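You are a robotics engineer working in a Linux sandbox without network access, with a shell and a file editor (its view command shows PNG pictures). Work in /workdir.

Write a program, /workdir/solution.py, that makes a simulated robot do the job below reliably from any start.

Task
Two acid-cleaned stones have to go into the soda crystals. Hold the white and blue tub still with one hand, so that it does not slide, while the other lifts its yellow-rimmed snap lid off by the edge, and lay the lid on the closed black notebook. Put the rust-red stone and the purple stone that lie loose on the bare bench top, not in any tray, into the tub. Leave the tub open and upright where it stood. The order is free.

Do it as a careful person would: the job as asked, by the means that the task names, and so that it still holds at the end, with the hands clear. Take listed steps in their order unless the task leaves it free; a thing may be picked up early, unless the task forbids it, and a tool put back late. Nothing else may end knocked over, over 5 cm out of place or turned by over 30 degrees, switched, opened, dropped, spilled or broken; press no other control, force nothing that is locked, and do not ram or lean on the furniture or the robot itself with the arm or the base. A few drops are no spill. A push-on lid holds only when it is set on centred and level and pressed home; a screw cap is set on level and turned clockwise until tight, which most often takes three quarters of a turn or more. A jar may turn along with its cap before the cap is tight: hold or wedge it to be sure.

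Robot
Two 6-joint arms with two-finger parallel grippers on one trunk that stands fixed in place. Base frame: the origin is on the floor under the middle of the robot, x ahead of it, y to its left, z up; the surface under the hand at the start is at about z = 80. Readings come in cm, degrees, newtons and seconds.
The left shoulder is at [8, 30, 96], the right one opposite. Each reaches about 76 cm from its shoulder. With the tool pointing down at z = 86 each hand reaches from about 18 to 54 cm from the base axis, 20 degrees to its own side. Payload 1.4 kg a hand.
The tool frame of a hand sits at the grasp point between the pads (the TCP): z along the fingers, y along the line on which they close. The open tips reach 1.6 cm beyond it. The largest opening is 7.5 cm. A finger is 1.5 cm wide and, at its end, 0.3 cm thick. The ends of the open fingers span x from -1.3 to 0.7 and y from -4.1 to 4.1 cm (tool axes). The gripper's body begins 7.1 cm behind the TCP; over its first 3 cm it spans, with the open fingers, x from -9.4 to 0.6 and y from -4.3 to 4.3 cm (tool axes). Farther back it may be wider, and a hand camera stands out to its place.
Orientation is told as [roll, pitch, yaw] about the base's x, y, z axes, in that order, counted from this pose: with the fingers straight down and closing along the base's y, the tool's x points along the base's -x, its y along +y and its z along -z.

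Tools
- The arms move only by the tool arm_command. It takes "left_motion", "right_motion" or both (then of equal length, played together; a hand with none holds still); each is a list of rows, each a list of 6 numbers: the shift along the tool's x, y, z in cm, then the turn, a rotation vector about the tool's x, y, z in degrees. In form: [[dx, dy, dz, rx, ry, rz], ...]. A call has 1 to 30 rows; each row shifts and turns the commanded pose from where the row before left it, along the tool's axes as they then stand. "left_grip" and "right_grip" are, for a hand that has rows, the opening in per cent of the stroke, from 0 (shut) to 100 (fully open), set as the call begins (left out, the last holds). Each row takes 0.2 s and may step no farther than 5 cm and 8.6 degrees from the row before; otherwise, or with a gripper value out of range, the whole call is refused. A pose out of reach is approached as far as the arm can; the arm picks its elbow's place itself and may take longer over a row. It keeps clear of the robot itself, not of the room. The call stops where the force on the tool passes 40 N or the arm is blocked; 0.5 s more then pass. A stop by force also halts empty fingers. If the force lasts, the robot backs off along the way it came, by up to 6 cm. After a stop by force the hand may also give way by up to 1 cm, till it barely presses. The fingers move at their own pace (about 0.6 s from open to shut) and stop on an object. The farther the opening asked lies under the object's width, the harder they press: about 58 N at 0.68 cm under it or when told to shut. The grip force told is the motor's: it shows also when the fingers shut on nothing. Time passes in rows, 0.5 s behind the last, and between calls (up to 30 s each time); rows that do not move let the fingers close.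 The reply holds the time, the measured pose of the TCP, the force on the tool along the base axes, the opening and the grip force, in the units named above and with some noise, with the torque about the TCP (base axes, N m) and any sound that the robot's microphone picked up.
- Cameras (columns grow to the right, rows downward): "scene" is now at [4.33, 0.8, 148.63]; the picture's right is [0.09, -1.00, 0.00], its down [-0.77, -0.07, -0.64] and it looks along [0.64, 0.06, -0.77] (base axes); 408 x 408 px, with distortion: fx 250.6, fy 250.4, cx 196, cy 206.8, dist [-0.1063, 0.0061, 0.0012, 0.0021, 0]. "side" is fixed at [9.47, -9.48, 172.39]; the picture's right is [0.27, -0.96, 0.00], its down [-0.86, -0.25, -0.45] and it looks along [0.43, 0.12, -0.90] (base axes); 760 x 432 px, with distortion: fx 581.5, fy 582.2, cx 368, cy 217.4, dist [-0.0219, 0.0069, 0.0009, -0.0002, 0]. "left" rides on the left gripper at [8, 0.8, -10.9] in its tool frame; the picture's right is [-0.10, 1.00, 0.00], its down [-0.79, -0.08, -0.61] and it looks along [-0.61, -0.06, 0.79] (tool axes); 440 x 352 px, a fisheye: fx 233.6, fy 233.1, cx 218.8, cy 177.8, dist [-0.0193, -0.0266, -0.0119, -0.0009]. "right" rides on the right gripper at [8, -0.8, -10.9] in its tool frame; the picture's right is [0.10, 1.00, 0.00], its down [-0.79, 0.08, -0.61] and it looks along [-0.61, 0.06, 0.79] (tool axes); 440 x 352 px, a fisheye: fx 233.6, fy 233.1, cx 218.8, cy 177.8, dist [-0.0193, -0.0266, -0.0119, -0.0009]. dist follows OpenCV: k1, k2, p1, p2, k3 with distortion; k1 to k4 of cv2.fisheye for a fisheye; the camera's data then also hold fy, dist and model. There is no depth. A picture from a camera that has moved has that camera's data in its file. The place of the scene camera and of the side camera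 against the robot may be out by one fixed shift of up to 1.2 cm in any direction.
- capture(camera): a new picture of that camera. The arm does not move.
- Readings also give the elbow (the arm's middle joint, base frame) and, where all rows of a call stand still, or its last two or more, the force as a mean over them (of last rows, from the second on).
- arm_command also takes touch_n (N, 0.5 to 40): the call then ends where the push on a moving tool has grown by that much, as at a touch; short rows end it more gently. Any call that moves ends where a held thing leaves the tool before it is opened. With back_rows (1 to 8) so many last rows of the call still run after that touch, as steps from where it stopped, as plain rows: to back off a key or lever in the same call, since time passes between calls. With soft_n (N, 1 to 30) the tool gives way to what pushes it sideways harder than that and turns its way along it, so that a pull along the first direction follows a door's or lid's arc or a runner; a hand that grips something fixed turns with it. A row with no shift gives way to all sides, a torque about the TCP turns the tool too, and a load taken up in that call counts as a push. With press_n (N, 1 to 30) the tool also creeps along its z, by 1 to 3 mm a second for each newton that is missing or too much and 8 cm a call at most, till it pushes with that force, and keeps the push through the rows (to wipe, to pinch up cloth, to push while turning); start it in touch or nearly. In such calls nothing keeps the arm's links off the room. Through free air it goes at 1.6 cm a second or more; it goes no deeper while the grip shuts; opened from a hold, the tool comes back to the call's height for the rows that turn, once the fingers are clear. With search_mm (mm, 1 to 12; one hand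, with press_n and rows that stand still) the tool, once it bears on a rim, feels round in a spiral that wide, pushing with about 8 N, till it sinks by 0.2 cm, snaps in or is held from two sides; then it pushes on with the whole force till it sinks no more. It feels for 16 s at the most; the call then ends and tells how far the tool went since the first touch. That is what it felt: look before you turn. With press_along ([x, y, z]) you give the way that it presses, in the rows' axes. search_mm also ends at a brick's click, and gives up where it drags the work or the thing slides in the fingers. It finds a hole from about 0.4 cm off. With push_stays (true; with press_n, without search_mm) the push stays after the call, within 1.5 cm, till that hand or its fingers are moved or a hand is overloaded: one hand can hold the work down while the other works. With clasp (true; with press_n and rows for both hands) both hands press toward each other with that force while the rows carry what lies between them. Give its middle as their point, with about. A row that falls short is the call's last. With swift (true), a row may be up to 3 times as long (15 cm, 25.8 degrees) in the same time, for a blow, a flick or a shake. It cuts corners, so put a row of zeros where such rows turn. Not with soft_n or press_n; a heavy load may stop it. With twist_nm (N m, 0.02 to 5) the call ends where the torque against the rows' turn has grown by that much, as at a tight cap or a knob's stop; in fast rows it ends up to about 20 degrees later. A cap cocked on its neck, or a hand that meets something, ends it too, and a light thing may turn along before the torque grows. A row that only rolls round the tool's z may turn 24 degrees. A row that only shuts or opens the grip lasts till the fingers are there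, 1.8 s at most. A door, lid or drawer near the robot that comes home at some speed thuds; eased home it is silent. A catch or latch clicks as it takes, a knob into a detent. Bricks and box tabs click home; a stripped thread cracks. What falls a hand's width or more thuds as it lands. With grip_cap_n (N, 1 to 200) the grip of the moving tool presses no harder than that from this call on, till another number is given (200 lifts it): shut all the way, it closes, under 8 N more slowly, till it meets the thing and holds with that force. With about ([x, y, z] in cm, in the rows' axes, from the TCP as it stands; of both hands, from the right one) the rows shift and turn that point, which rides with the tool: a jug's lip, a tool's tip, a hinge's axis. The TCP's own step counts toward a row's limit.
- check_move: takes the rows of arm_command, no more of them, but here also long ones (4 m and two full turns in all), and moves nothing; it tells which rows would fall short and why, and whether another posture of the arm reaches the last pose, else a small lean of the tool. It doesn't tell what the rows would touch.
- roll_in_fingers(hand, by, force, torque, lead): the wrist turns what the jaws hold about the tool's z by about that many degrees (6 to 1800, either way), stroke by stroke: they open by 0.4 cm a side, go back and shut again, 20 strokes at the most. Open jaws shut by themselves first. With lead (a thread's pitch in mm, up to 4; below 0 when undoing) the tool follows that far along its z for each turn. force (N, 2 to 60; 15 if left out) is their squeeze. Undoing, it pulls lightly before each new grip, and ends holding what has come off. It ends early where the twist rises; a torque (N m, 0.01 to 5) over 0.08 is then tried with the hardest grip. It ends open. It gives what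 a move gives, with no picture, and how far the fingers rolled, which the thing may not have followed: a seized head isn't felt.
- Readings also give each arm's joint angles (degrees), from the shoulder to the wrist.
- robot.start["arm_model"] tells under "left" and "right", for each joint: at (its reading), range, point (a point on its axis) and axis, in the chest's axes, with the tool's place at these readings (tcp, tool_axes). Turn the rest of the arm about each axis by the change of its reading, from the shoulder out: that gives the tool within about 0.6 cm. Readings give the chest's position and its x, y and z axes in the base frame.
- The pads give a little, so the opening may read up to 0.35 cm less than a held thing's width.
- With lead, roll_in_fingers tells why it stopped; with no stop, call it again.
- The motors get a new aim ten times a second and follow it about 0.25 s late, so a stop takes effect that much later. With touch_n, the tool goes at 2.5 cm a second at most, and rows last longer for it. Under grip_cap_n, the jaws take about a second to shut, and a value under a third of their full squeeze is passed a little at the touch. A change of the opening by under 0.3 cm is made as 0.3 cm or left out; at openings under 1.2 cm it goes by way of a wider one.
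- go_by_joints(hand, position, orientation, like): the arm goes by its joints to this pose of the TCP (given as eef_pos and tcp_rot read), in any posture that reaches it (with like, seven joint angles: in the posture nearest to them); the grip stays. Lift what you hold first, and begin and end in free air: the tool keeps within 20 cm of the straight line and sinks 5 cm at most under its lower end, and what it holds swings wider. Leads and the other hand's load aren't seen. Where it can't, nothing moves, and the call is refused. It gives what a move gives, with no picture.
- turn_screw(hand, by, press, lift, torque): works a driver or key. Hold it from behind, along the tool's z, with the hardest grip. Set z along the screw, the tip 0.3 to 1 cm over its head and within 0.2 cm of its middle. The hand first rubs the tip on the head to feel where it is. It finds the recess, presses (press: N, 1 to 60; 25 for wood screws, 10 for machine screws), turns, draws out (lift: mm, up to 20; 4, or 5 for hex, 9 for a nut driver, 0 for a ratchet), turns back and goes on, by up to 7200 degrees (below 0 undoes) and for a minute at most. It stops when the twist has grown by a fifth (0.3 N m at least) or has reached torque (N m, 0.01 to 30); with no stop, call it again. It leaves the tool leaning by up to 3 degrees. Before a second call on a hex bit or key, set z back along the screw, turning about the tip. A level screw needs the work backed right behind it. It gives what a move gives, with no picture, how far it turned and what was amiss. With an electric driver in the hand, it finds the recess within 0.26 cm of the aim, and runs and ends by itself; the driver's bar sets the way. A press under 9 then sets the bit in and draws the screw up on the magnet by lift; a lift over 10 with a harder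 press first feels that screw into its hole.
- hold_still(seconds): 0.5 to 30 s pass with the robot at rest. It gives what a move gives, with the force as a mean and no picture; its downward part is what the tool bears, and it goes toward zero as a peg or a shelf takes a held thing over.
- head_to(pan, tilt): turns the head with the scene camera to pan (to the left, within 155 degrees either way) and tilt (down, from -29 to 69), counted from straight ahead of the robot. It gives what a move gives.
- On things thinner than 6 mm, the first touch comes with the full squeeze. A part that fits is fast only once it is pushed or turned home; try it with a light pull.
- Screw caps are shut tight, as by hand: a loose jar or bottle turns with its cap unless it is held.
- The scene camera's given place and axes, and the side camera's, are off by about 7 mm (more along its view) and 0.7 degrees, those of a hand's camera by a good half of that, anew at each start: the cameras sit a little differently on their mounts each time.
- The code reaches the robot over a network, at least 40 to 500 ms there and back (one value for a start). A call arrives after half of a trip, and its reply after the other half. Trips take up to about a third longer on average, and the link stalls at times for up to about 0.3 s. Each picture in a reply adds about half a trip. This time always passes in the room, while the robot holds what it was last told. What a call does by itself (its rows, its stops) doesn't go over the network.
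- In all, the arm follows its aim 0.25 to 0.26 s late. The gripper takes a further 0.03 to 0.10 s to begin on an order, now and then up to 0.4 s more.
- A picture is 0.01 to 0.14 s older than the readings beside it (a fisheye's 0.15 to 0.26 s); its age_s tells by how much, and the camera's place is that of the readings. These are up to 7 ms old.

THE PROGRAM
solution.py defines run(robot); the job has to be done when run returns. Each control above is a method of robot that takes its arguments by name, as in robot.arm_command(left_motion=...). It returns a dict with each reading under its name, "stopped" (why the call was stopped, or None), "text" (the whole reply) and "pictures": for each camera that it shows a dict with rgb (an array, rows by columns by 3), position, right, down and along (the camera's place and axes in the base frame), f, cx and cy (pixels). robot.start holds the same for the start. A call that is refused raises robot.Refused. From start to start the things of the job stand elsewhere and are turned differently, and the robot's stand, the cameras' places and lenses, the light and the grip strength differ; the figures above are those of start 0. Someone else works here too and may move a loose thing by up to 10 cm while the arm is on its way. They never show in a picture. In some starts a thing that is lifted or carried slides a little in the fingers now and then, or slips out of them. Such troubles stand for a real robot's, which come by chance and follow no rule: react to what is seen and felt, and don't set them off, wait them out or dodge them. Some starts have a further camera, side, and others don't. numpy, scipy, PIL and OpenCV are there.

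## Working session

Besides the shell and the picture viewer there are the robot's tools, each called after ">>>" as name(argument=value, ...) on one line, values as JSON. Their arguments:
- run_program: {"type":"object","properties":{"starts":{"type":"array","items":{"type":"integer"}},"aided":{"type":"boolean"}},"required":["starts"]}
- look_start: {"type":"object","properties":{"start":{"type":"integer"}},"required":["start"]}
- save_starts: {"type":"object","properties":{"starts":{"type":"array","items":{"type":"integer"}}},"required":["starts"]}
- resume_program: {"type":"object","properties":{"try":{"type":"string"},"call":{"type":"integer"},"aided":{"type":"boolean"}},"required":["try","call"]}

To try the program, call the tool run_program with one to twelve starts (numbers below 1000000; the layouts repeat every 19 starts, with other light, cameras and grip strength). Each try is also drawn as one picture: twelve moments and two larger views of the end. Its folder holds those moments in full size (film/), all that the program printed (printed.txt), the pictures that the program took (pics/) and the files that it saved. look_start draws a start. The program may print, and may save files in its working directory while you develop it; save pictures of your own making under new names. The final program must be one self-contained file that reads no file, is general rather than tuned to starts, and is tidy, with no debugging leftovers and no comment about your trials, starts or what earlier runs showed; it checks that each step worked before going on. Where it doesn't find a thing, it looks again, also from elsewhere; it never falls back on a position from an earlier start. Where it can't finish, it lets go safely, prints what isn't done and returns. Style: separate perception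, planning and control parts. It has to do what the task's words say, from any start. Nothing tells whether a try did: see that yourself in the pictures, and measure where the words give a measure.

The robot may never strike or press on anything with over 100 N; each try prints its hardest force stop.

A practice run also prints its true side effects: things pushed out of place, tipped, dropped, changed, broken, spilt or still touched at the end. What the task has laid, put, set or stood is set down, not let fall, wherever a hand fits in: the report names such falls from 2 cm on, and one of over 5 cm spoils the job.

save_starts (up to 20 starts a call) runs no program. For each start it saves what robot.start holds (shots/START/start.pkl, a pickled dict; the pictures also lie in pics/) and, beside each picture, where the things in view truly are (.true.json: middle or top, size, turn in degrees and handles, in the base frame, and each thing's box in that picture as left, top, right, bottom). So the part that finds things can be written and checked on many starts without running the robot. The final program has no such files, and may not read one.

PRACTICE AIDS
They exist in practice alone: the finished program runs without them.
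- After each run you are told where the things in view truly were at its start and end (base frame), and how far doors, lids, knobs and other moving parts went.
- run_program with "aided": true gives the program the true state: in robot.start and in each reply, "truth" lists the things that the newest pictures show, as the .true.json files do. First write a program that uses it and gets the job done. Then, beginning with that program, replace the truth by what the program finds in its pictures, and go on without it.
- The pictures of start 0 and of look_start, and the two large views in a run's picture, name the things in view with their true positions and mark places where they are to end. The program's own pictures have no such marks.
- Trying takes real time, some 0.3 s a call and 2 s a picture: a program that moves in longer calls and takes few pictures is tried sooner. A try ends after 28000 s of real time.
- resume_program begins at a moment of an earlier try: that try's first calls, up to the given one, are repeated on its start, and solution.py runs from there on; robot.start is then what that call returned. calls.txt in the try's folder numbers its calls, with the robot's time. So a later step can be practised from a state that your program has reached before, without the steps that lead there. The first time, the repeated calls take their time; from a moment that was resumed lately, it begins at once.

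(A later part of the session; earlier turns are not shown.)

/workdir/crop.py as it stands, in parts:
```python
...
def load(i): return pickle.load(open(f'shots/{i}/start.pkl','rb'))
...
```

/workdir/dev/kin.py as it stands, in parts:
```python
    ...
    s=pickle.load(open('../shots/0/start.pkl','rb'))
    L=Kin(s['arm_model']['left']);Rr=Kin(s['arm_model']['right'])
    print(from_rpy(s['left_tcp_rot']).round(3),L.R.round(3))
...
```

```bash
cd /workdir; ls runs/002_start0 runs/002_start0/*/; cat runs/002_start0/printed.txt | cut -c1-220 | head -50; head runs/002_start0/calls.txt
```

```text
runs/002_start0:
calls.txt
film
film.png
pics
printed.txt
solution.py

runs/002_start0/film/:
00_0s.png
01_6s.png
02_6s.png
03_11s.png
04_11s.png
05_17s.png
06_17s.png
07_22s.png
08_22s.png
09_27s.png
10_27s.png
11_31s.png

runs/002_start0/pics/:
000_left.json
000_left.png
000_right.json
000_right.png
000_scene.json
000_scene.png
000_side.json
000_side.png
start 0.0 [39.46, 30.07, 88.79] [-0.4, 0.5, -0.1] [-0.2, 1.3, -0.7] [39.93, -30.0, 88.43] [0.4, -0.5, 0.1] [-0.5, -0.7, 0.1] None ['scene', 'right', 'left', 'side']
['Refused', 'start']
zero 0.9 [39.46, 30.09, 88.79] [-0.4, 0.5, 0.0] [-0.9, 0.4, -0.2] [39.93, -30.02, 88.43] [0.4, -0.5, 0.1] [-0.6, -0.1, -1.1] None []
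t: 0.9
left_eef_pos: [39.46, 30.09, 88.79]
left_tcp_rot: [-0.4, 0.5, 0.0]
left_ft_force: [-0.9, 0.4, -0.2]
left_mean force: [0.26, -0.06, 0.05]
left_ft_torque: [-0.01, 0.01, 0.0]
left_gripper_width: 7.5
left_grip_force: 0.0
left_joint angles: [-0.3, 26.5, 0.0, 93.0, 61.0, 89.6, -0.4]
left_elbow: [19.81, 30.1, 119.6]
right_eef_pos: [39.93, -30.02, 88.43]
right_tcp_rot: [0.4, -0.5, 0.1]
right_ft_force: [-0.6, -0.1, -1.1]
right_mean force: [-0.3, 0.04, 0.29]
right_ft_torque: [0.0, 0.03, 0.0]
right_gripper_width: 7.5
right_grip_force: 0.2
right_joint angles: [-0.1, 26.8, 0.0, 93.2, 59.5, 89.6, -0.3]
right_elbow: [19.9, -30.02, 119.6]
left joints allow a turn about the tool's z of: [120.0, -120.0]
right joints allow a turn about the tool's z of: [120.0, -120.0]
chest position: [-0.01, -0.01, 96.0]
chest axes: [[1.0, 0.0, 0.0], [0.0, 1.0, 0.0], [0.0, 0.0, 1.0]]
head pan, tilt: [5.2, 50.2]
['stopped', 'text', 't', 'left_eef_pos', 'left_tcp_rot', 'left_ft_force', 'left_mean force', 'left_ft_torque', 'left_gripper_width', 'left_grip_force', 'left_joint angles', 'left_elbow', 'right_eef_pos', 'right_tcp_rot',
zero 2.0 [39.46, 30.09, 88.79] [-0.4, 0.5, 0.0] [-0.8, -1.1, 0.4] [39.93, -30.02, 88.43] [0.4, -0.5, 0.1] [0.2, -0.2, 0.5] None []
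up 3.6 [39.55, 30.07, 100.53] [-0.4, 0.6, 0.0] [-7.1, 0.6, -4.5] [39.86, -30.06, 100.28] [0.4, -0.6, 0.1] [-6.2, -0.3, -3.3] None []
hold 5.5 [39.53, 30.07, 100.58] [-0.4, 0.6, 0.0] [-3.6, 0.2, -2.3] [39.87, -30.07, 100.29] [0.4, -0.7, 0.1] [-3.8, -0.2, -1.6] None []
dn 6.8 [39.76, 30.13, 94.67] [-0.4, 0.7, 0.0] [0.3, -0.4, 0.6] [40.08, -30.05, 94.39] [0.4, -0.1, 0.1] [3.7, -0.2, 1.4] None []
zero 7.8 [39.75, 30.1, 94.66] [-0.4, 0.7, 0.0] [3.2, 0.2, 1.4] [40.07, -30.04, 94.4] [0.4, -0.1, 0.1] [4.6, -0.1, 0.8] None []
up 9.3 [39.52, 30.12, 100.61] [-0.4, 0.5, 0.0] [-3.1, -0.3, -2.2] [40.29, -30.18, 101.07] [0.4, -2.3, 0.0] [-0.1, -0.5, -0.8] None []
hold 11.1 [39.52, 30.12, 100.61] [-0.4, 0.5, 0.0] [-3.5, -0.3, -2.1] [40.29, -30.18, 101.07] [0.4, -2.3, 0.0] [0.9, 0.4, 0.2] None []
dn 12.4 [39.8, 30.09, 94.76] [-0.4, 0.6, 0.0] [4.8, -1.1, 2.1] [39.89, -30.0, 95.02] [0.4, -0.3, 0.2] [6.2, -0.3, 1.4] None []
zero 13.4 [39.63, 30.1, 94.61] [-0.4, 0.9, 0.0] [4.0, 0.4, 1.0] [39.87, -30.0, 95.01] [0.4, -0.3, 0.2] [5.3, -0.2, 1.5] None []
small 14.5 [39.64, 30.12, 94.45] [-0.4, 0.8, 0.0] [7.5, -0.2, 2.3] [39.6, -30.05, 94.92] [0.4, -0.1, 0.1] [5.1, -0.2, 1.3] None []
small 15.5 [39.72, 30.07, 94.3] [-0.4, 0.7, -0.1] [3.2, 0.9, 1.6] [39.39, -30.0, 94.94] [0.4, -0.1, 0.2] [4.6, 0.1, 1.7] None []
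small 16.7 [39.58, 30.02, 93.99] [-0.4, 0.9, -0.1] [7.6, 0.7, 1.2] [39.18, -30.04, 95.01] [0.4, -0.2, 0.1] [4.1, -0.2, 0.7] None []
small 17.7 [39.64, 30.02, 93.83] [-0.4, 0.8, -0.1] [3.2, 0.4, 0.1] [38.92, -29.98, 94.96] [0.4, -0.1, 0.2] [4.1, -0.4, 2.1] None []
small 18.7 [39.6, 30.06, 93.59] [-0.4, 0.8, -0.1] [3.7, 0.8, 0.1] [38.81, -30.02, 95.04] [0.4, -0.2, 0.1] [4.3, 0.0, 1.0] None []
small 19.8 [39.57, 30.02, 93.38] [-0.4, 0.9, -0.1] [2.3, 0.6, 1.1] [38.56, -30.04, 95.07] [0.4, -0.2, 0.1] [6.4, 0.7, 1.3] None []
small 20.9 [39.56, 30.01, 93.25] [-0.4, 0.8, -0.1] [4.0, -0.2, 1.3] [38.37, -29.98, 95.03] [0.4, -0.2, 0.2] [5.2, 0.0, 1.2] None []
small 21.9 [39.58, 30.11, 93.05] [-0.4, 0.7, 0.0] [6.1, 0.7, 1.3] [38.23, -29.99, 94.98] [0.4, -0.2, 0.2] [7.6, 0.8, 1.8] None []
small 22.9 [39.56, 30.07, 93.05] [-0.4, 0.7, -0.1] [1.2, -0.1, -0.1] [38.22, -29.94, 94.97] [0.4, -0.1, 0.2] [3.7, 0.4, 1.2] None []
small 24.0 [39.41, 30.09, 93.07] [-0.4, 1.1, 0.0] [-1.1, 0.7, -1.7] [38.2, -29.73, 94.89] [0.4, -0.1, 0.2] [2.6, -0.7, 0.8] None []
small 25.1 [39.37, 30.05, 93.22] [-0.4, 1.2, 0.0] [-2.8, 0.4, -2.2] [38.2, -29.49, 94.92] [0.4, -0.1, 0.2] [3.8, -0.8, 0.2] None []
small 26.1 [39.38, 30.02, 93.42] [-0.4, 1.2, -0.1] [-1.6, -0.5, -2.4] [38.21, -29.29, 94.89] [0.4, -0.1, 0.3] [4.2, 0.1, 1.3] None []
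small 27.2 [39.45, 30.04, 93.57] [-0.4, 1.1, -0.1] [2.6, 0.5, -0.5] [38.21, -29.15, 94.9] [0.4, -0.1, 0.3] [4.4, -0.7, 0.6] None []
1 0.9 s arm_command
2 2.0 s arm_command
3 3.6 s arm_command
4 5.5 s hold_still
5 6.8 s arm_command
6 7.8 s arm_command
7 9.3 s arm_command
8 11.1 s hold_still
9 12.4 s arm_command
10 13.4 s arm_command
```

```bash
cd /workdir/dev && cat > base1.py <<'E'
import numpy as np, pickle, time, cv2
from scipy.spatial.transform import Rotation as Rot
from scipy.optimize import least_squares
np.set_printoptions(precision=2,suppress=True,linewidth=200)
R0=np.diag([-1.,1.,-1.]); UP=np.array([0,0,1.])
def rot(v): return cv2.Rodrigues(np.asarray(v,float))[0]
def rotvec(R): return Rot.from_matrix(R).as_rotvec()
def from_rpy(r): return Rot.from_euler('xyz',r,degrees=True).as_matrix()@R0
def to_rpy(R): return Rot.from_matrix(R@R0.T).as_euler('xyz',degrees=True)
def unit(v): return np.asarray(v,float)/np.linalg.norm(v)
def heading(az): return np.array([np.cos(np.radians(az)),np.sin(np.radians(az)),0])
def frame(z,x):
    z=unit(z); x=np.array(x,float); x=unit(x-z*(x@z))
    return np.c_[x,np.cross(z,x),z]
def aim(az,dip,roll=0):
    """tool z at azimuth az, dip degrees below level; roll 0: camera below"""
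    d=heading(az); c,s=np.cos(np.radians(dip)),np.sin(np.radians(dip))
    return frame(d*c-UP*s,-d*s-UP*c)@rot([0,0,np.radians(roll)])
class Kin:
    def __init__(s,m,chest=(0,0,96)):
        k=[i for i,a in enumerate(m['axis']) if np.linalg.norm(a)>.5]
        s.k=k
        s.at=np.array(m['at'])[k]; s.rng=np.array(m['range'])[k]
        s.pt=np.array(m['point'])[k]+chest; s.ax=np.array(m['axis'])[k]
        s.ax/=np.linalg.norm(s.ax,axis=1)[:,None]
        s.tcp=np.array(m['tcp'])+chest; s.R=Rot.from_matrix(np.array(m['tool_axes']).T).as_matrix()
    def fk(s,q,full=False):
        R=np.eye(3); t=np.zeros(3); P=[];A=[]
        for i in range(6):
            P.append(R@s.pt[i]+t); A.append(R@s.ax[i])
            r=rot(s.ax[i]*np.radians(q[i]-s.at[i]))
            t=t+R@(s.pt[i]-r@s.pt[i]); R=R@r
        p=R@s.tcp+t
        if full: return p,R@s.R,np.array(P),np.array(A)
        return p,R@s.R
    def ik1(s,p,R,q0,n=50,margin=3):
        q=np.array(q0,float)
        for _ in range(n):
            pp,RR,P,A=s.fk(q,True)
            e=np.r_[p-pp,20*rotvec(R@RR.T)]
            if np.linalg.norm(e)<.02: break
            J=np.vstack([np.cross(A,pp-P).T,20*A.T])
            dq=np.degrees(np.linalg.solve(J.T@J+1.0*np.eye(6),J.T@e))
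            dq*=min(1,20/abs(dq).max())
            q=np.clip(q+dq,s.rng[:,0]+margin,s.rng[:,1]-margin)
        return q,np.linalg.norm(e)
    def ik(s,p,R,q0=None):
        for g in ([] if q0 is None else [q0])+[[0,20,100,0,90,r] for r in (0,90,-90)]:
            q,e=s.ik1(p,R,g)
            if e<.1: return q
def rows_between(p0,Ra,p1,Rb,step=3.,turn=6.,n=None):
    w=rotvec(Ra.T@Rb)
    n=n or max(1,int(np.ceil(max(np.linalg.norm(p1-p0)/step,np.degrees(np.linalg.norm(w))/turn))))
    return [list(map(float,np.r_[(Ra@rot(w*i/n)).T@(p1-p0)/n,np.degrees(w)/n])) for i in range(n)]
Z=[0.]*6
class Bot:
    def __init__(s,robot):
        s.robot=robot; s.r=robot.start; s.log=[]
        m=robot.start.get('arm_model') or MODEL
        s.kin={h:Kin(m[h]) for h in ('left','right')}
        s.truth={}; s.note(robot.start)
    def note(s,r):
        if 'left_eef_pos' in r: s.r=r
        for t in r.get('truth') or []: s.truth[t['name']]=t
        return r
    def pose(s,h): return np.array(s.r[h+'_eef_pos']),from_rpy(s.r[h+'_tcp_rot'])
    def q(s,h): return np.array(s.r[h+'_joint angles'])[s.kin[h].k]
    def show(s,tag,hs=('left','right')):
        r=s.r
        print(f"{tag} t={r['t']}",*[f"| {h[0]} {r[h+'_eef_pos']} {r[h+'_tcp_rot']} F{r.get(h+'_mean force',r[h+'_ft_force'])} w{r[h+'_gripper_width']} g{r[h+'_grip_force']}" for h in hs],r['stopped'] or '',[l for l in r['text'].split('\n') if 'sound' in l or 'hear' in l or 'micro' in l] or '')
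    def send(s,h,rows,grip=None,**kw):
        for i in range(0,len(rows),30):
            a={h+'_motion':rows[i:i+30]}
            if grip is not None: a[h+'_grip']=grip
            r=s.note(s.robot.arm_command(**a,**kw))
            if r['stopped']: print('STOP',r['stopped']); break
        return r
    def line(s,h,p,R=None,step=3.,**kw):
        p0,Ra=s.pose(h)
        return s.send(h,rows_between(p0,Ra,np.array(p,float),Ra if R is None else R,step),**kw)
    def shift(s,h,d,step=3.,**kw): return s.line(h,s.pose(h)[0]+d,None,step,**kw)
    def joints(s,h,q1,**kw):
        q0=s.q(h); K=s.kin[h]; n=2
        while True:
            P=[K.fk(q0+(q1-q0)*u) for u in np.linspace(0,1,n+1)]
            rows=[rows_between(*a,*b,n=1)[0] for a,b in zip(P,P[1:])]
            A=np.array(rows)
            if np.linalg.norm(A[:,:3],axis=1).max()<3.5 and np.linalg.norm(A[:,3:],axis=1).max()<7: break
            n+=1
        return s.send(h,rows,**kw)
    def go(s,h,p,R,fix=True,**kw):
        q=s.kin[h].ik(np.array(p,float),R,s.q(h))
        if q is None: raise RuntimeError(f'unreachable {h} {p}')
        r=s.joints(h,q,**kw)
        if fix: r=s.line(h,p,R)
        return r
    def cap(s,c,tag=''):
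        r=s.note(s.robot.capture(camera=c)); pic=r['pictures'][c]
        s.log.append(dict(tag=tag,cam=c,pic=pic,r={k:v for k,v in s.r.items() if k!='pictures'},truth=r.get('truth')))
        pickle.dump(s.log,open('log.pkl','wb'))
        return pic
E
python3 - <<'E'
import pickle
s=pickle.load(open('/workdir/shots/0/start.pkl','rb'))
open('/workdir/dev/base1.py','a').write('MODEL='+repr(s['arm_model'])+'\n')
E
cat base1.py > ../solution.py; cat >> ../solution.py <<'E'
def run(robot):
    b=Bot(robot)
    print(robot.start['truth'] if not isinstance(robot.start['truth'],list) else len(robot.start['truth']))
    c=np.array([44.2,16.5,0])
    b.shift('left',[0,0,11]); b.shift('right',[0,0,11]); b.show('up')
    b.go('left',[45,35,108],aim(0,45)); b.show('L')
    b.go('right',[45,-20,100],aim(20,45)); b.show('R')
    b.note(robot.head_to(pan=10,tilt=55))
    b.cap('scene');b.cap('side')
    # right looks at tub from low
    b.go('right',c-heading(60)*12+[0,0,92],aim(60,35)); b.show('R2'); b.cap('right','low')
    b.go('right',c-heading(60)*10+[0,0,87],aim(60,35)); b.show('R3'); b.cap('right','low2'); b.cap('side')
    b.go('left',c-heading(-50)*12+[0,0,100],aim(-50,25,90)); b.show('L2'); print(b.q('left')); b.cap('left'); b.cap('side')
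    b.go('left',c-heading(-50)*9+[0,0,91],aim(-50,25,90)); b.show('L3'); print(b.q('left')); b.cap('left'); b.cap('side'); b.cap('scene'); b.cap('right')
    b.send('left',[Z]*3,grip=30); b.cap('left'); b.cap('side')
E
cd ..; python3 - <<'E'
exec(open('/workdir/dev/base1.py').read())
K=Kin(MODEL['left']);c=np.array([44.2,16.5,0])
for r in (90,-90): print(r,K.ik(c-heading(-50)*12+[0,0,100],aim(-50,25,r)),K.ik(c-heading(-50)*9+[0,0,91],aim(-50,25,r)),aim(-50,25,r)[:,0])
print(K.ik([45,35,108],aim(0,45)))
E
```

```text
90 None None [ 0.77  0.64 -0.  ]
-90 [-22.6   -7.42 131.89  22.86  30.13  36.55] [-16.57   7.21 143.84 -11.5   33.74  45.71] [-0.77 -0.64 -0.  ]
[-9.35 -2.15 92.73 44.81 83.4  -6.64]
```

```bash
cd /workdir; sed -i 's/aim(-50,25,90)/aim(-50,25,-90)/g' solution.py
```

```text
(no output)
```

>>> run_program(starts=[0], aided=true)

```text
start 0: the program ran to its end; ended at 33 s after 29 calls; force stops 0; side effects: none; picture: runs/003_start0/film.png
truly, at the start (base frame, cm): soda crystals tub middle [44.2, 16.5, 85.4], turned 25.0 degrees; field-found jasper middle [51.2, 4.4, 81.4], turned -169.0 degrees; field-found fluorite middle [54.9, -4.7, 81.4], turned 132.0 degrees; lid middle [44.2, 16.5, 90.6], turned 25.0 degrees; notebook middle [47.0, 40.0, 80.6], turned -90.0 degrees; microfibre cloth middle [48.1, -50.1, 80.3], its own corners [[31.5, -33.1, 80.3], [31.3, -65.5, 80.4], [63.6, -66.3, 80.3], [63.8, -34.0, 80.5]], 100% lying open; nail brush middle [66.0, -36.0, 81.7], turned -80.0 degrees; green stilbite note middle [66.2, 33.4, 80.8], its own corners [[64.0, 36.4, 80.8], [63.9, 30.6, 80.8], [69.1, 31.7, 80.8], [68.8, 35.5, 80.8]], 100% lying open; peach stilbite on basalt middle [66.8, 33.2, 82.0], turned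 -90.0 degrees; green bismuth note middle [67.4, 27.0, 80.8], its own corners [[65.1, 29.3, 80.9], [64.6, 25.1, 80.8], [69.8, 24.3, 80.8], [69.6, 29.8, 80.8]], 100% lying open; bismuth crystal middle [67.2, 25.6, 81.6], turned -90.0 degrees; red agate geode middle [66.5, 40.5, 81.9], turned -90.0 degrees; big amethyst cluster middle [66.2, 17.7, 82.9], turned -90.0 degrees; alabaster slab middle [70.9, 27.0, 81.4], turned -90.0 degrees; long dark amethyst middle [70.5, 20.9, 82.4], turned -90.0 degrees; blue agate slice middle [71.4, 36.5, 81.1], turned -90.0 degrees
truly, at the end (base frame, cm): soda crystals tub middle [44.2, 16.5, 85.4], turned 25.0 degrees; field-found jasper middle [51.2, 4.4, 81.4], turned -169.0 degrees; field-found fluorite middle [54.9, -4.7, 81.4], turned 132.0 degrees; lid middle [44.2, 16.5, 90.6], turned 25.0 degrees; notebook middle [47.0, 40.0, 80.6], turned -90.0 degrees; big amethyst cluster middle [66.2, 17.7, 82.9], turned -90.0 degrees; porcelain streak plate middle [69.0, -2.0, 80.3], turned -90.0 degrees; bismuth crystal middle [67.2, 25.6, 81.6], turned -90.0 degrees; green bismuth note middle [67.4, 27.0, 80.8], its own corners [[65.1, 29.3, 80.9], [64.6, 25.1, 80.8], [69.8, 24.3, 80.8], [69.6, 29.8, 80.8]], 100% lying open; green stilbite note middle [66.2, 33.4, 80.8], its own corners [[64.0, 36.4, 80.8], [63.9, 30.6, 80.8], [69.1, 31.7, 80.8], [68.8, 35.5, 80.8]], 100% lying open; peach stilbite on basalt middle [66.8, 33.2, 82.0], turned -90.0 degrees; pale amethyst middle [70.9, 15.9, 82.9], turned -90.0 degrees; long dark amethyst middle [70.5, 20.9, 82.4], turned -90.0 degrees; red agate geode middle [66.5, 40.5, 81.9], turned -90.0 degrees; alabaster slab middle [70.9, 27.0, 81.4], turned -90.0 degrees; small dark amethyst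 middle [73.3, 15.1, 81.8], turned -90.0 degrees
16
up t=3.1 | l [39.34, 30.05, 99.37] [-0.4, 1.1, -0.1] F[-1.5, 0.9, -1.1] w7.5 g0.1 | r [40.04, -29.99, 99.06] [0.4, -0.2, 0.2] F[-4.6, 0.1, -2.5] w7.5 g0.0  
L t=6.7 | l [45.01, 35.03, 108.15] [-0.1, -45.1, 0.2] F[4.8, -0.6, 3.1] w7.5 g0.1 | r [40.05, -30.0, 99.07] [0.4, -0.2, 0.2] F[-0.5, -0.6, -1.2] w7.5 g0.0  
R t=10.2 | l [45.01, 35.03, 108.15] [-0.1, -45.0, 0.2] F[3.1, -0.1, 3.7] w7.5 g0.1 | r [44.99, -19.96, 100.19] [-0.2, -45.2, 20.2] F[1.9, -0.2, 1.7] w7.5 g0.0  
R2 t=16.4 | l [45.01, 35.03, 108.15] [-0.1, -45.0, 0.2] F[3.9, -0.5, 2.3] w7.5 g0.0 | r [38.24, 6.16, 92.15] [-0.1, -55.3, 60.2] F[1.1, -0.2, 1.8] w7.5 g0.1  
R3 t=19.3 | l [45.01, 35.03, 108.15] [-0.1, -45.0, 0.2] F[3.6, -0.5, 2.4] w7.5 g0.0 | r [39.1, 7.82, 86.8] [-0.2, -54.9, 60.3] F[-1.9, -2.1, 0.3] w7.5 g0.0  
L2 t=24.5 | l [36.31, 25.68, 99.91] [-65.1, 0.4, 40.3] F[0.4, 1.3, 0.1] w7.5 g0.0 | r [39.1, 7.82, 86.8] [-0.2, -54.9, 60.3] F[-1.5, -1.9, 1.6] w7.5 g0.0  
[-22.8  -7.8 132.6  22.5  30.1  37. ]
L3 t=28.0 | l [38.51, 23.4, 90.92] [-65.2, 0.1, 40.0] F[-2.4, 0.4, 1.9] w7.5 g0.0 | r [39.1, 7.82, 86.8] [-0.2, -54.9, 60.3] F[-2.5, -3.1, 0.6] w7.5 g0.1  
[-16.6   7.6 143.8 -12.   33.5  45.9]
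```

```bash
cd /workdir; ls runs/003_start0 runs/003_start0/pics | grep -v json; cat > dev/sheet.py <<'E'
import sys,cv2,numpy as np,glob
# sheet.py out cols scale files...
out,cols,sc=sys.argv[1],int(sys.argv[2]),float(sys.argv[3]); ims=[]
for f in sys.argv[4:]:
    crop=None
    if ':' in f: f,c=f.split(':'); crop=list(map(int,c.split(',')))
    im=cv2.imread(f)
    if crop: im=im[crop[1]:crop[3],crop[0]:crop[2]]
    im=cv2.resize(im,None,fx=sc,fy=sc,interpolation=cv2.INTER_CUBIC if sc>1 else cv2.INTER_AREA)
    cv2.putText(im,f.split('/')[-1][:-4],(4,14),0,.5,(0,255,0),1); ims.append(im)
H=max(i.shape[0] for i in ims);W=max(i.shape[1] for i in ims)
S=np.zeros((H*-(-len(ims)//cols),W*cols,3),np.uint8)
for k,i in enumerate(ims): S[k//cols*H:k//cols*H+i.shape[0],k%cols*W:k%cols*W+i.shape[1]]=i
cv2.imwrite(out,S)
E
python3 dev/sheet.py v/a.png 3 1.3 $(ls runs/003_start0/pics/*{left,right}.png | grep -v 000_| sort)
```

```text
runs/003_start0:
calls.txt
film
film.png
log.pkl
pics
printed.txt
solution.py

runs/003_start0/pics:
000_left.png
000_right.png
000_scene.png
000_side.png
010_scene.png
011_side.png
014_right.png
018_right.png
019_side.png
023_left.png
024_side.png
027_left.png
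028_side.png
030_scene.png
031_right.png
033_left.png
034_side.png
```

View /workdir/v/a.png

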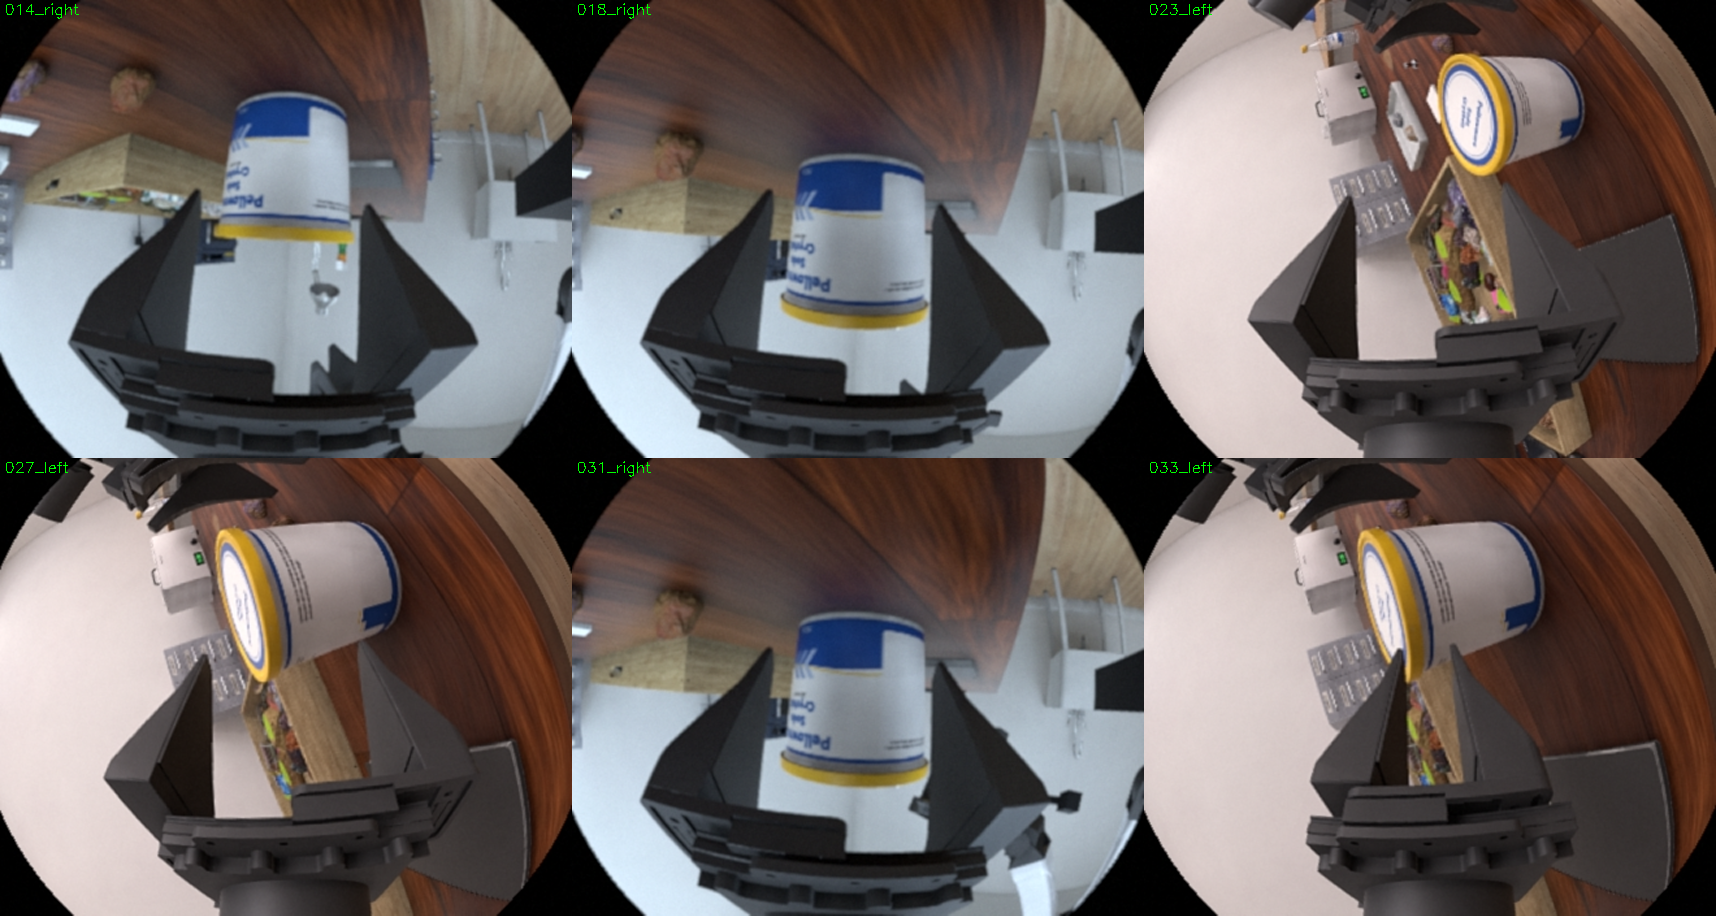

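```bash
cd /workdir; P=runs/003_start0/pics; python3 dev/sheet.py v/a.png 2 1.8 $P/011_side.png:60,0,520,300 $P/034_side.png:60,40,520,340
```

```text
(no output)
```

View /workdir/v/a.png

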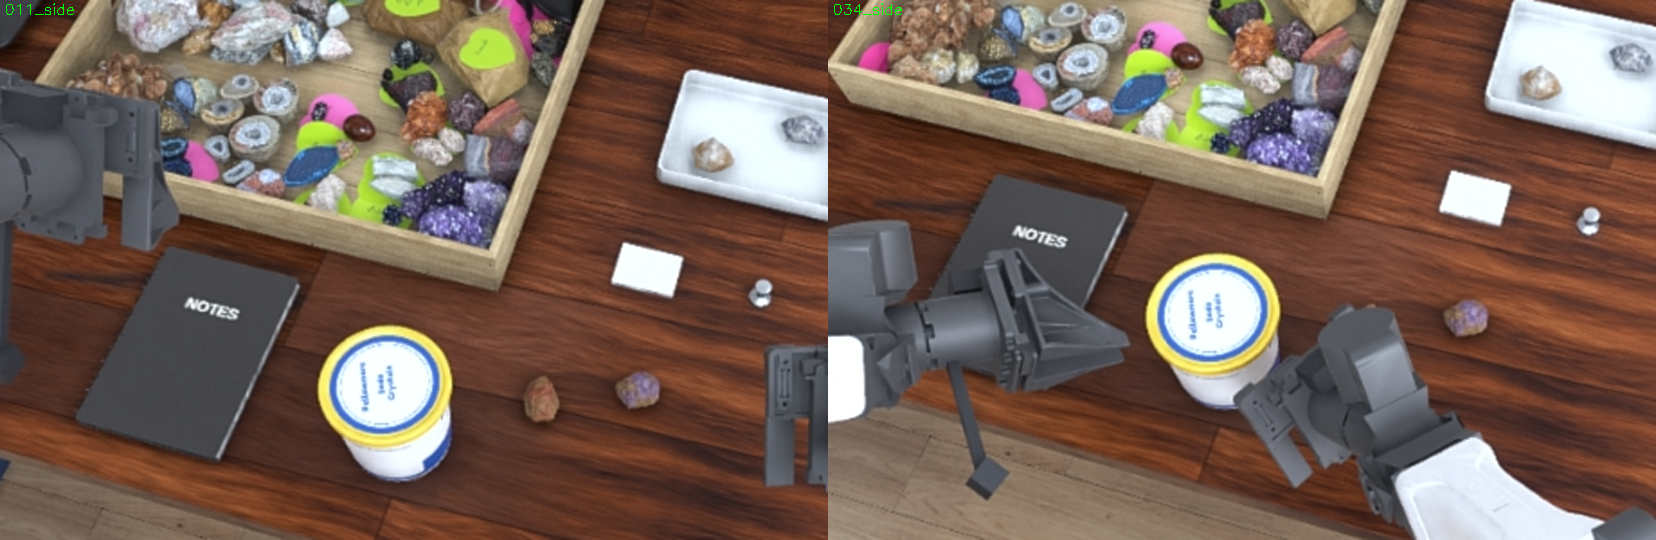

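View /workdir/runs/003_start0/film.png

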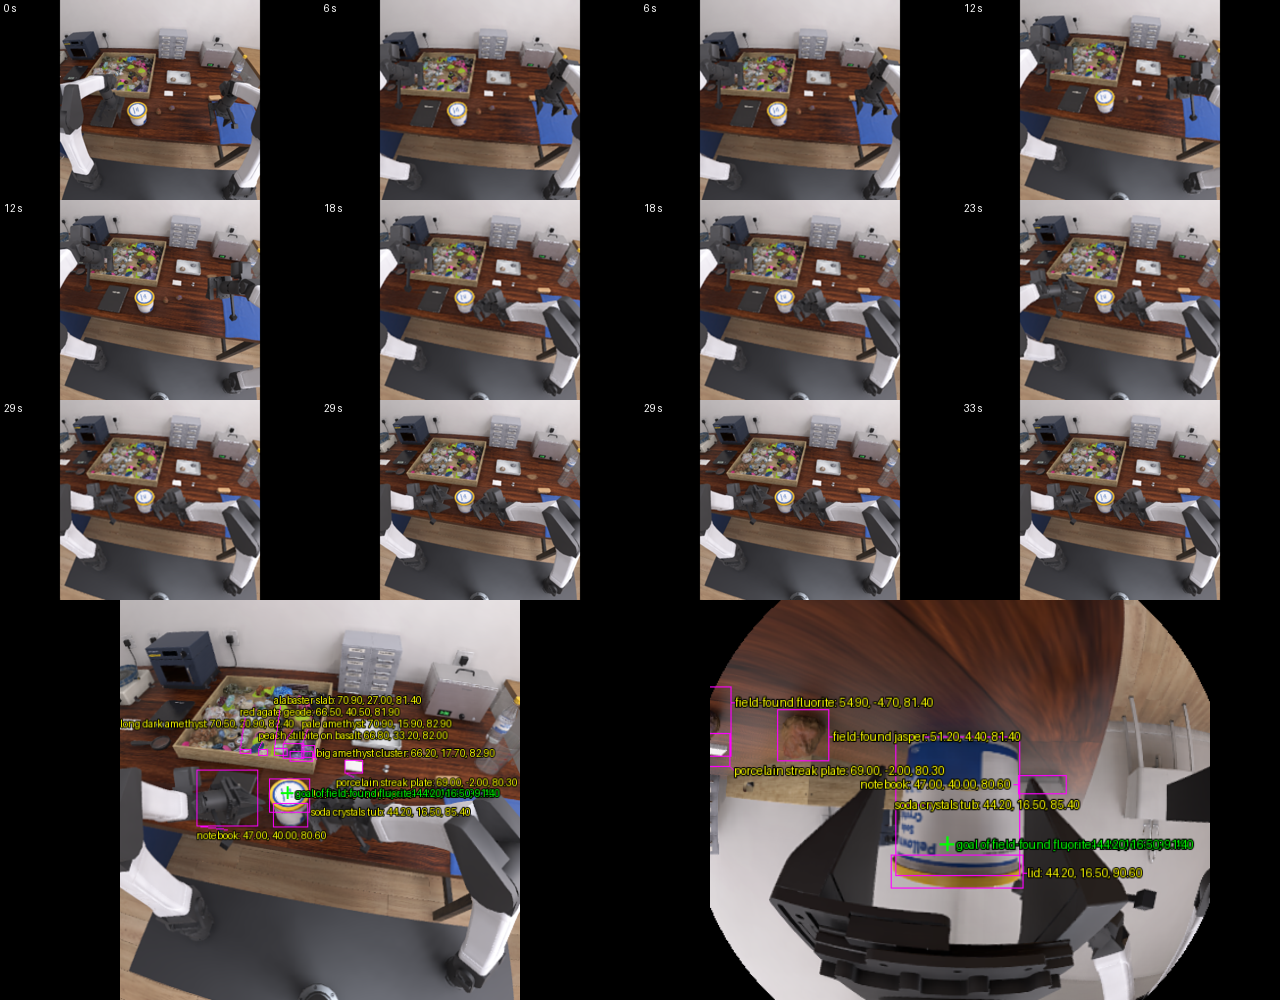

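```bash
cd /workdir/dev && cat > cam.py <<'E'
class View:
    def __init__(s,pic):
        s.rgb=np.asarray(pic['rgb']); s.p=np.array(pic['position'],float)
        s.R=Rot.from_matrix(np.c_[pic['right'],pic['down'],pic['along']]).as_matrix()
        s.f=np.array([pic['f'],pic.get('fy',pic['f'])]); s.c=np.array([pic['cx'],pic['cy']])
        s.k=np.array(pic.get('dist',[0]*5),float); s.fish=pic.get('model')=='fisheye'
    def lens(s,X):
        k=s.k
        if s.fish:
            r=np.hypot(X[...,0],X[...,1])+1e-9; t=np.minimum(np.arctan2(r,X[...,2]),1.3); t2=t*t
            d=X[...,:2]*(t*(1+t2*(k[0]+t2*(k[1]+t2*(k[2]+t2*k[3]))))/r)[...,None]
        else:
            z=np.maximum(X[...,2],1e-3); x,y=X[...,0]/z,X[...,1]/z; r2=np.minimum(x*x+y*y,2.5)
            g=1+r2*(k[0]+r2*(k[1]+r2*k[4]))
            d=np.stack([x*g+2*k[2]*x*y+k[3]*(r2+2*x*x),y*g+k[2]*(r2+2*y*y)+2*k[3]*x*y],-1)
        return d*s.f+s.c
    def project(s,P): return s.lens((np.asarray(P,float)-s.p)@s.R)
    def rays_cam(s,uv):
        uv=np.asarray(uv,float); d=(uv-s.c)/s.f; k=s.k
        if s.fish:
            r=np.linalg.norm(d,axis=-1)+1e-9
            T=np.linspace(0,1.3,400); t2=T*T
            t=np.interp(r,np.maximum.accumulate(T*(1+t2*(k[0]+t2*(k[1]+t2*(k[2]+t2*k[3]))))),T)
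            return np.concatenate([d*(np.sin(t)/r)[...,None],np.cos(t)[...,None]],-1)
        X=np.concatenate([d,np.ones(d.shape[:-1]+(1,))],-1)
        for _ in range(12): X[...,:2]+=(uv-s.lens(X))/s.f
        return X/np.linalg.norm(X,axis=-1,keepdims=True)
    def rays(s,uv): return s.rays_cam(uv)@s.R.T
    def on_plane(s,uv,z):
        d=s.rays(uv); return s.p+d*((z-s.p[2])/np.minimum(d[...,2],-1e-6))[...,None]
def sample(img,uv):
    uv=np.asarray(uv,np.float32); sh=uv.shape[:-1]
    if uv.ndim==2: uv=uv[None]
    o=cv2.remap(img,uv[...,0],uv[...,1],cv2.INTER_LINEAR,borderMode=cv2.BORDER_CONSTANT)
    return o.reshape(sh+img.shape[2:])
E
cat > t1.py <<'E'
exec(open('base1.py').read()); exec(open('cam.py').read())
L=pickle.load(open('../runs/003_start0/log.pkl','rb'))
ims=[]
for i in (3,7,9):
    e=L[i]; print(e['cam'])
for i in (3,5,7):
    e=L[i]; v=View(e['pic'])
    # rectified pinhole view, upright, toward tub
    c=np.array([44.2,16.5,85.5]); z=unit(c-v.p); x=unit(np.cross(z,UP)); y=np.cross(z,x)
    f=np.linalg.norm(c-v.p)*32
    U,V=np.meshgrid(np.arange(560)-280,np.arange(620)-310)
    D=z+U[...,None]/f*x+V[...,None]/f*y
    uv=v.project(v.p+D).astype(np.float32)
    ims.append(cv2.remap(v.rgb,uv[...,0],uv[...,1],cv2.INTER_CUBIC)[...,::-1])
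    print(v.p,f)
cv2.imwrite('../v/a.png',np.hstack(ims))
# lid radial profile from side camera
v=View(L[1]['pic'])
E
python3 t1.py
```

```text
right
left
scene
[33.12 -4.38 86.52] 757.1102619830218
[ 23.53  28.45 103.72] 961.076622959897
[25.73 26.28 94.71] 730.8434316596134
```

View /workdir/v/a.png

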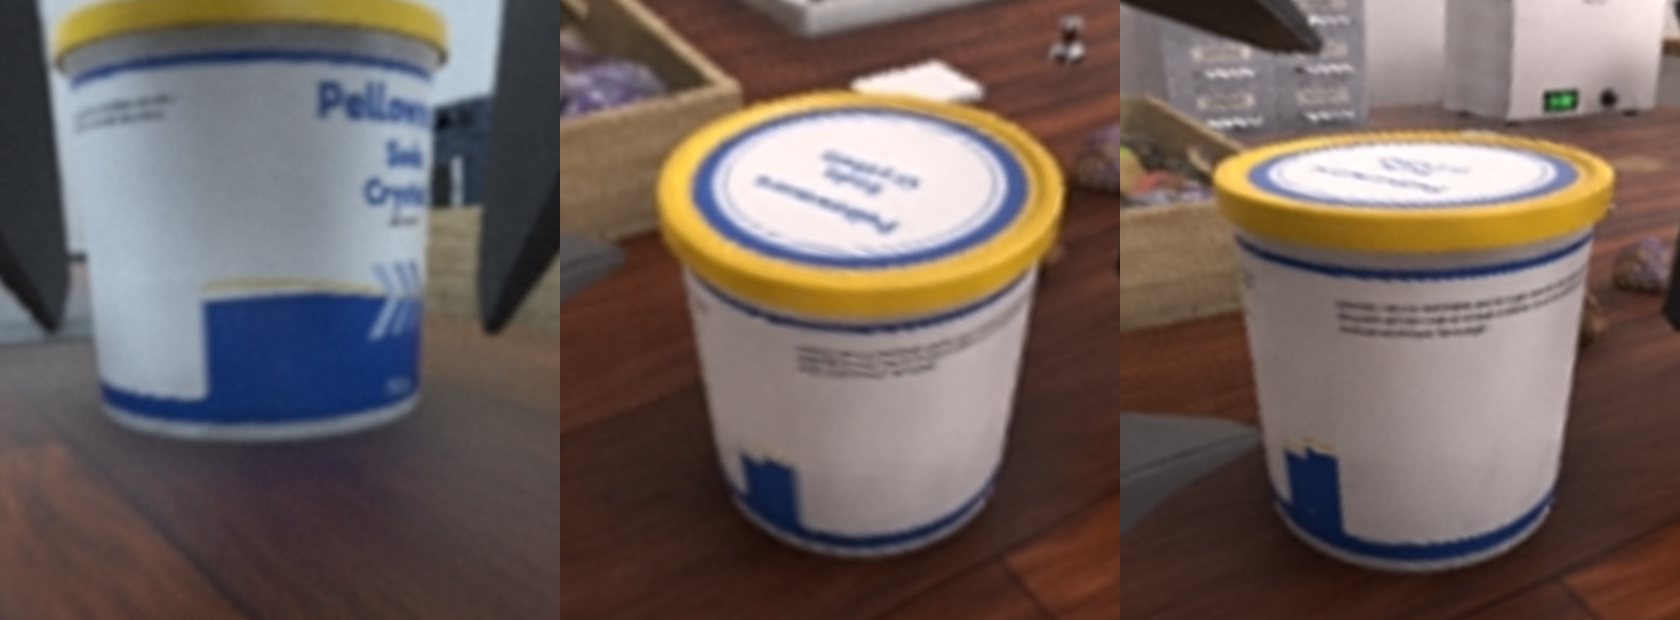

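```bash
cd /workdir/dev && cat > tubfit.py <<'E'
# tub profile, heights from its foot
SH=dict(lid_r=5.9,lid_lo=10.1,lid_hi=11.05,top_r=5.85,ring_o=4.95,ring_i=4.35,ring_z=11.05,stripe_z=9.35,foot_r=5.0,rim_r=5.5,foot_z=0.05)
def channels(rgb):
    f=rgb.astype(np.float32)
    return dict(yellow=f[...,1]-f[...,2],blue=f[...,2]-f[...,0],red=f[...,0],light=f[...,2])
def tub_points(v,c,A,S,n=72,lid=True):
    """c foot centre, A axes. -> list of (local points, local tangents, outward hint, channel, kind)"""
    e=(v.p-c)@A; th=np.linspace(0,2*np.pi,n,endpoint=False)
    U=np.c_[np.cos(th),np.sin(th),0*th]; T=np.c_[-np.sin(th),np.cos(th),0*th]
    out=[]
    def ring(r,z,sel,hint,ch,kind='step'):
        P=U*r+UP*z
        if sel.any(): out.append((P[sel],T[sel],np.broadcast_to(hint,P.shape)[sel],ch,kind))
    def facing(r): return U@e-r
    rho=np.hypot(*e[:2]); wall=lambda z:S['foot_r']+(S['rim_r']-S['foot_r'])*z/10.7
    def clear(r,z):   # not hidden by the skirt
        if e[2]<=S['lid_lo']: return np.ones(n,bool)
        P=U*r+UP*z; Q=P+(e-P)*((S['lid_lo']-z-.25)/(e[2]-z))
        return np.hypot(Q[:,0],Q[:,1])>S['lid_r'] if lid else np.ones(n,bool)
    if lid:
        above=e[2]>S['lid_hi']
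        ring(S['lid_r'],S['lid_lo'],facing(S['lid_r'])>.15*rho,-UP,'yellow')
        if above: ring(S['top_r'],S['lid_hi'],facing(S['lid_r'])<0,U,'yellow')
        else: ring(S['top_r'],S['lid_hi'],facing(S['lid_r'])>.15*rho,UP,'yellow')
        if e[2]-S['lid_hi']>.3*rho:
            ring(S['ring_o'],S['ring_z'],th>=0,-U,'yellow')
            ring(S['ring_i'],S['ring_z'],th>=0,U,'red')
    r=wall(S['stripe_z']); ring(r,S['stripe_z'],(facing(r)>.2*rho)&clear(r,S['stripe_z']),UP,'red','line')
    r=S['foot_r']; ring(r,S['foot_z'],(facing(r)>.2*rho)&clear(r,0),-UP,'light')
    zs=np.linspace(1,8.5,12); k=(S['rim_r']-S['foot_r'])/10.7
    co=(S['foot_r']+k*e[2])/rho
    if co<.9:
      for sg in (1,-1):
        a=np.arctan2(e[1],e[0])+sg*np.arccos(co); u=np.array([np.cos(a),np.sin(a),0])
        P=u*wall(zs)[:,None]+UP*zs[:,None]
        ok=np.ones(len(zs),bool)
        if lid and e[2]>S['lid_lo']:
            Q=P+(e-P)*((S['lid_lo']-zs-.3)/(e[2]-zs))[:,None]; ok=np.hypot(Q[:,0],Q[:,1])>S['lid_r']
        if ok.any(): out.append((P[ok],np.tile(UP+k*u,(len(zs),1))[ok],np.tile(u,(len(zs),1))[ok],'light','step'))
    return out
def find_edges(v,ch,c,A,S,w,mask=None,lid=True):
    res=[]; s=np.arange(-w-2,w+2.01,.5)
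    for gi,(P,T,H,name,kind) in enumerate(tub_points(v,c,A,S,lid=lid)):
        X=c+P@A.T; uv=v.project(X); t=v.project(X+.05*T@A.T)-uv; t/=np.linalg.norm(t,axis=1)[:,None]
        nrm=np.c_[-t[:,1],t[:,0]]; nrm*=np.sign(((v.project(X+.05*H@A.T)-uv)*nrm).sum(1))[:,None]
        G=uv[:,None]+s[None,:,None]*nrm[:,None]
        pr=sum(sample(ch[name],G+o*t[:,None]) for o in (-1,0,1))/3
        g=pr[:,2:-6]-pr[:,6:-2] if kind=='step' else np.minimum(pr[:,:-8],pr[:,8:])-pr[:,4:-4]
        if kind=='line': g=np.where(g>0,(pr[:,:-8]+pr[:,8:])/2-pr[:,4:-4],g)
        k=np.clip(g.argmax(1),1,g.shape[1]-2); i=np.arange(len(k)); a,b_,d=g[i,k-1],g[i,k],g[i,k+1]
        off=s[4:-4][k]+.5*np.clip(.5*(a-d)/np.minimum(a-2*b_+d,-1e-6),-1,1)
        ok=(b_>10)&(b_>=a)&(b_>=d); E=uv+off[:,None]*nrm
        h,wd=ch[name].shape; ok&=(E[:,0]>3)&(E[:,0]<wd-4)&(E[:,1]>3)&(E[:,1]<h-4)
        if mask is not None: ok&=sample(mask,E)<.1
        res.append((P[ok],E[ok],nrm[ok],len(P),name,kind))
    return res
def tilt(a): return rot([a[0],a[1],0])
def fit_tub(v,c,S=SH,mask=None,lid=True,free_tilt=True,widths=(8,5,3,2,2),a=(0,0)):
    ch=channels(v.rgb); x=np.r_[c,a]
    for w in widths:
        E=find_edges(v,ch,x[:3],tilt(x[3:]),S,w,mask,lid)
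        P,uv,N=(np.vstack([e[i] for e in E]) for i in range(3))
        if len(P)<12: return None
        f=lambda x:np.r_[((v.project(x[:3]+P@tilt(x[3:]).T)-uv)*N).sum(1),x[3:]*(5 if free_tilt else 1e3)]
        x=least_squares(f,x,loss='cauchy',f_scale=max(.5,w/4)).x
    r=f(x)[:-2]
    return dict(c=x[:3],a=x[3:],A=tilt(x[3:]),good=(abs(r)<1).sum(),total=sum(e[3] for e in E),rms=np.sqrt(np.mean(r[abs(r)<1.5]**2)),E=E)
def yellow_mask(rgb):
    f=cv2.GaussianBlur(rgb,(0,0),.7).astype(np.float32); R,G,B=f[...,0],f[...,1],f[...,2]
    return ((G-B)>.4*G)&(G>.62*R)&(G<1.08*R)&(G-B>28)
def coarse_tub(v,c,span=45):
    """turn the view's ray to where the lid's rim matches the yellow pixels"""
    m=cv2.GaussianBlur(yellow_mask(v.rgb).astype(np.float32),(0,0),2)
    th=np.linspace(0,2*np.pi,60,endpoint=False); U=np.c_[np.cos(th),np.sin(th),0*th]
    top=c+UP*10.8; d=top-v.p; D=np.linalg.norm(d); z=d/D; x=unit(np.cross(z,[1e-3,0,1])); y=np.cross(z,x)
    g=np.arange(-span,span+1,2.)/v.f[0]*D; best=(-1,c)
    for k in (.92,1,1.08):
        O=(g[:,None,None]*x+g[None,:,None]*y).reshape(-1,3)+d*(k-1)
        sc=sample(m,v.project(top+O[:,None]+5.5*U[None])).mean(1)
        i=sc.argmax()
        if sc[i]>best[0]: best=(sc[i],c+O[i])
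    return best[1],best[0]
def draw_fit(v,F,sc=2):
    im=cv2.resize(v.rgb[...,::-1],None,fx=sc,fy=sc,interpolation=cv2.INTER_CUBIC)
    for P,E,N,*_ in F['E']:
        for p,e in zip(v.project(F['c']+P@F['A'].T),E):
            cv2.circle(im,tuple(int(round(a)) for a in (e+.5)*sc-.5),1,(0,0,255),-1); cv2.circle(im,tuple(int(round(a)) for a in (p+.5)*sc-.5),1,(0,255,0),-1)
    return im
E
cat > t2.py <<'E'
for f in ('base1','cam','tubfit'): exec(open(f+'.py').read())
L=pickle.load(open('../runs/003_start0/log.pkl','rb'))
ims=[]; c0=np.array([44.2,16.5,80]); fits=[]
for i,e in enumerate(L):
    v=View(e['pic']); c,s=coarse_tub(v,c0,45 if v.fish else 8); F=fit_tub(v,c,free_tilt=v.fish)
    print(i,e['cam'],round(s,2),c-c0,F['c']+F['A']@[0,0,10.6]-c0-[0,0,10.6],np.degrees(F['a']),F['good'],F['total'],round(F['rms'],2))
    if v.fish:
        u=v.project(F['c']+[0,0,6]).astype(int); im=np.pad(draw_fit(v,F,3),((300,300),(300,300),(0,0))); ims.append(im[u[1]*3+30:u[1]*3+570,u[0]*3+30:u[0]*3+570])
cv2.imwrite('../v/a.png',np.vstack([np.hstack(ims[:3]),np.hstack(ims[3:6])]))
E
python3 t2.py
```

```text
0 scene 0.56 [ 0.82 -0.91  0.34] [ 1.99 -0.43 -1.45] [ 0. -0.] 254 259 0.5
1 side 0.8 [ 1.02 -0.43  0.3 ] [ 1.89  0.33 -2.13] [-0.01  0.  ] 248 255 0.37
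2 right 0.85 [0.33 2.24 2.44] [-0.52  0.37  2.72] [ 2.36 -2.82] 114 131 0.49
3 right 0.35 [0.04 1.6  2.87] [-0.74  0.34  2.62] [ 1.67 -2.31] 98 130 0.69
4 side 0.72 [ 1.02 -0.43  0.3 ] [ 1.94  0.37 -2.26] [-0. -0.] 231 255 0.46
5 left 0.77 [-0.53 -0.36 -0.51] [ 0.62 -1.01 -1.38] [0.12 1.69] 232 278 0.6
6 side 0.73 [ 1.02 -0.43  0.3 ] [ 1.94  0.37 -2.26] [-0.  0.] 233 255 0.44
7 left 0.59 [-0.29 -0.16 -0.98] [ 0.65 -0.74 -1.07] [0.36 1.66] 138 143 0.4
8 side 0.77 [ 1.02 -0.43  0.3 ] [ 1.94  0.37 -2.25] [-0. -0.] 236 255 0.44
9 scene 0.56 [ 0.82 -0.91  0.34] [ 2.12 -0.36 -1.61] [ 0. -0.] 251 259 0.49
10 right 0.35 [-0.14  1.7   2.87] [-0.73  0.34  2.62] [ 1.75 -2.23] 99 130 0.69
11 left 0.54 [ 1.05 -1.07 -1.64] [ 0.63 -0.74 -1.07] [0.32 1.59] 129 143 0.33
12 side 0.77 [ 1.02 -0.43  0.3 ] [ 1.94  0.37 -2.26] [-0. -0.] 233 255 0.44
```

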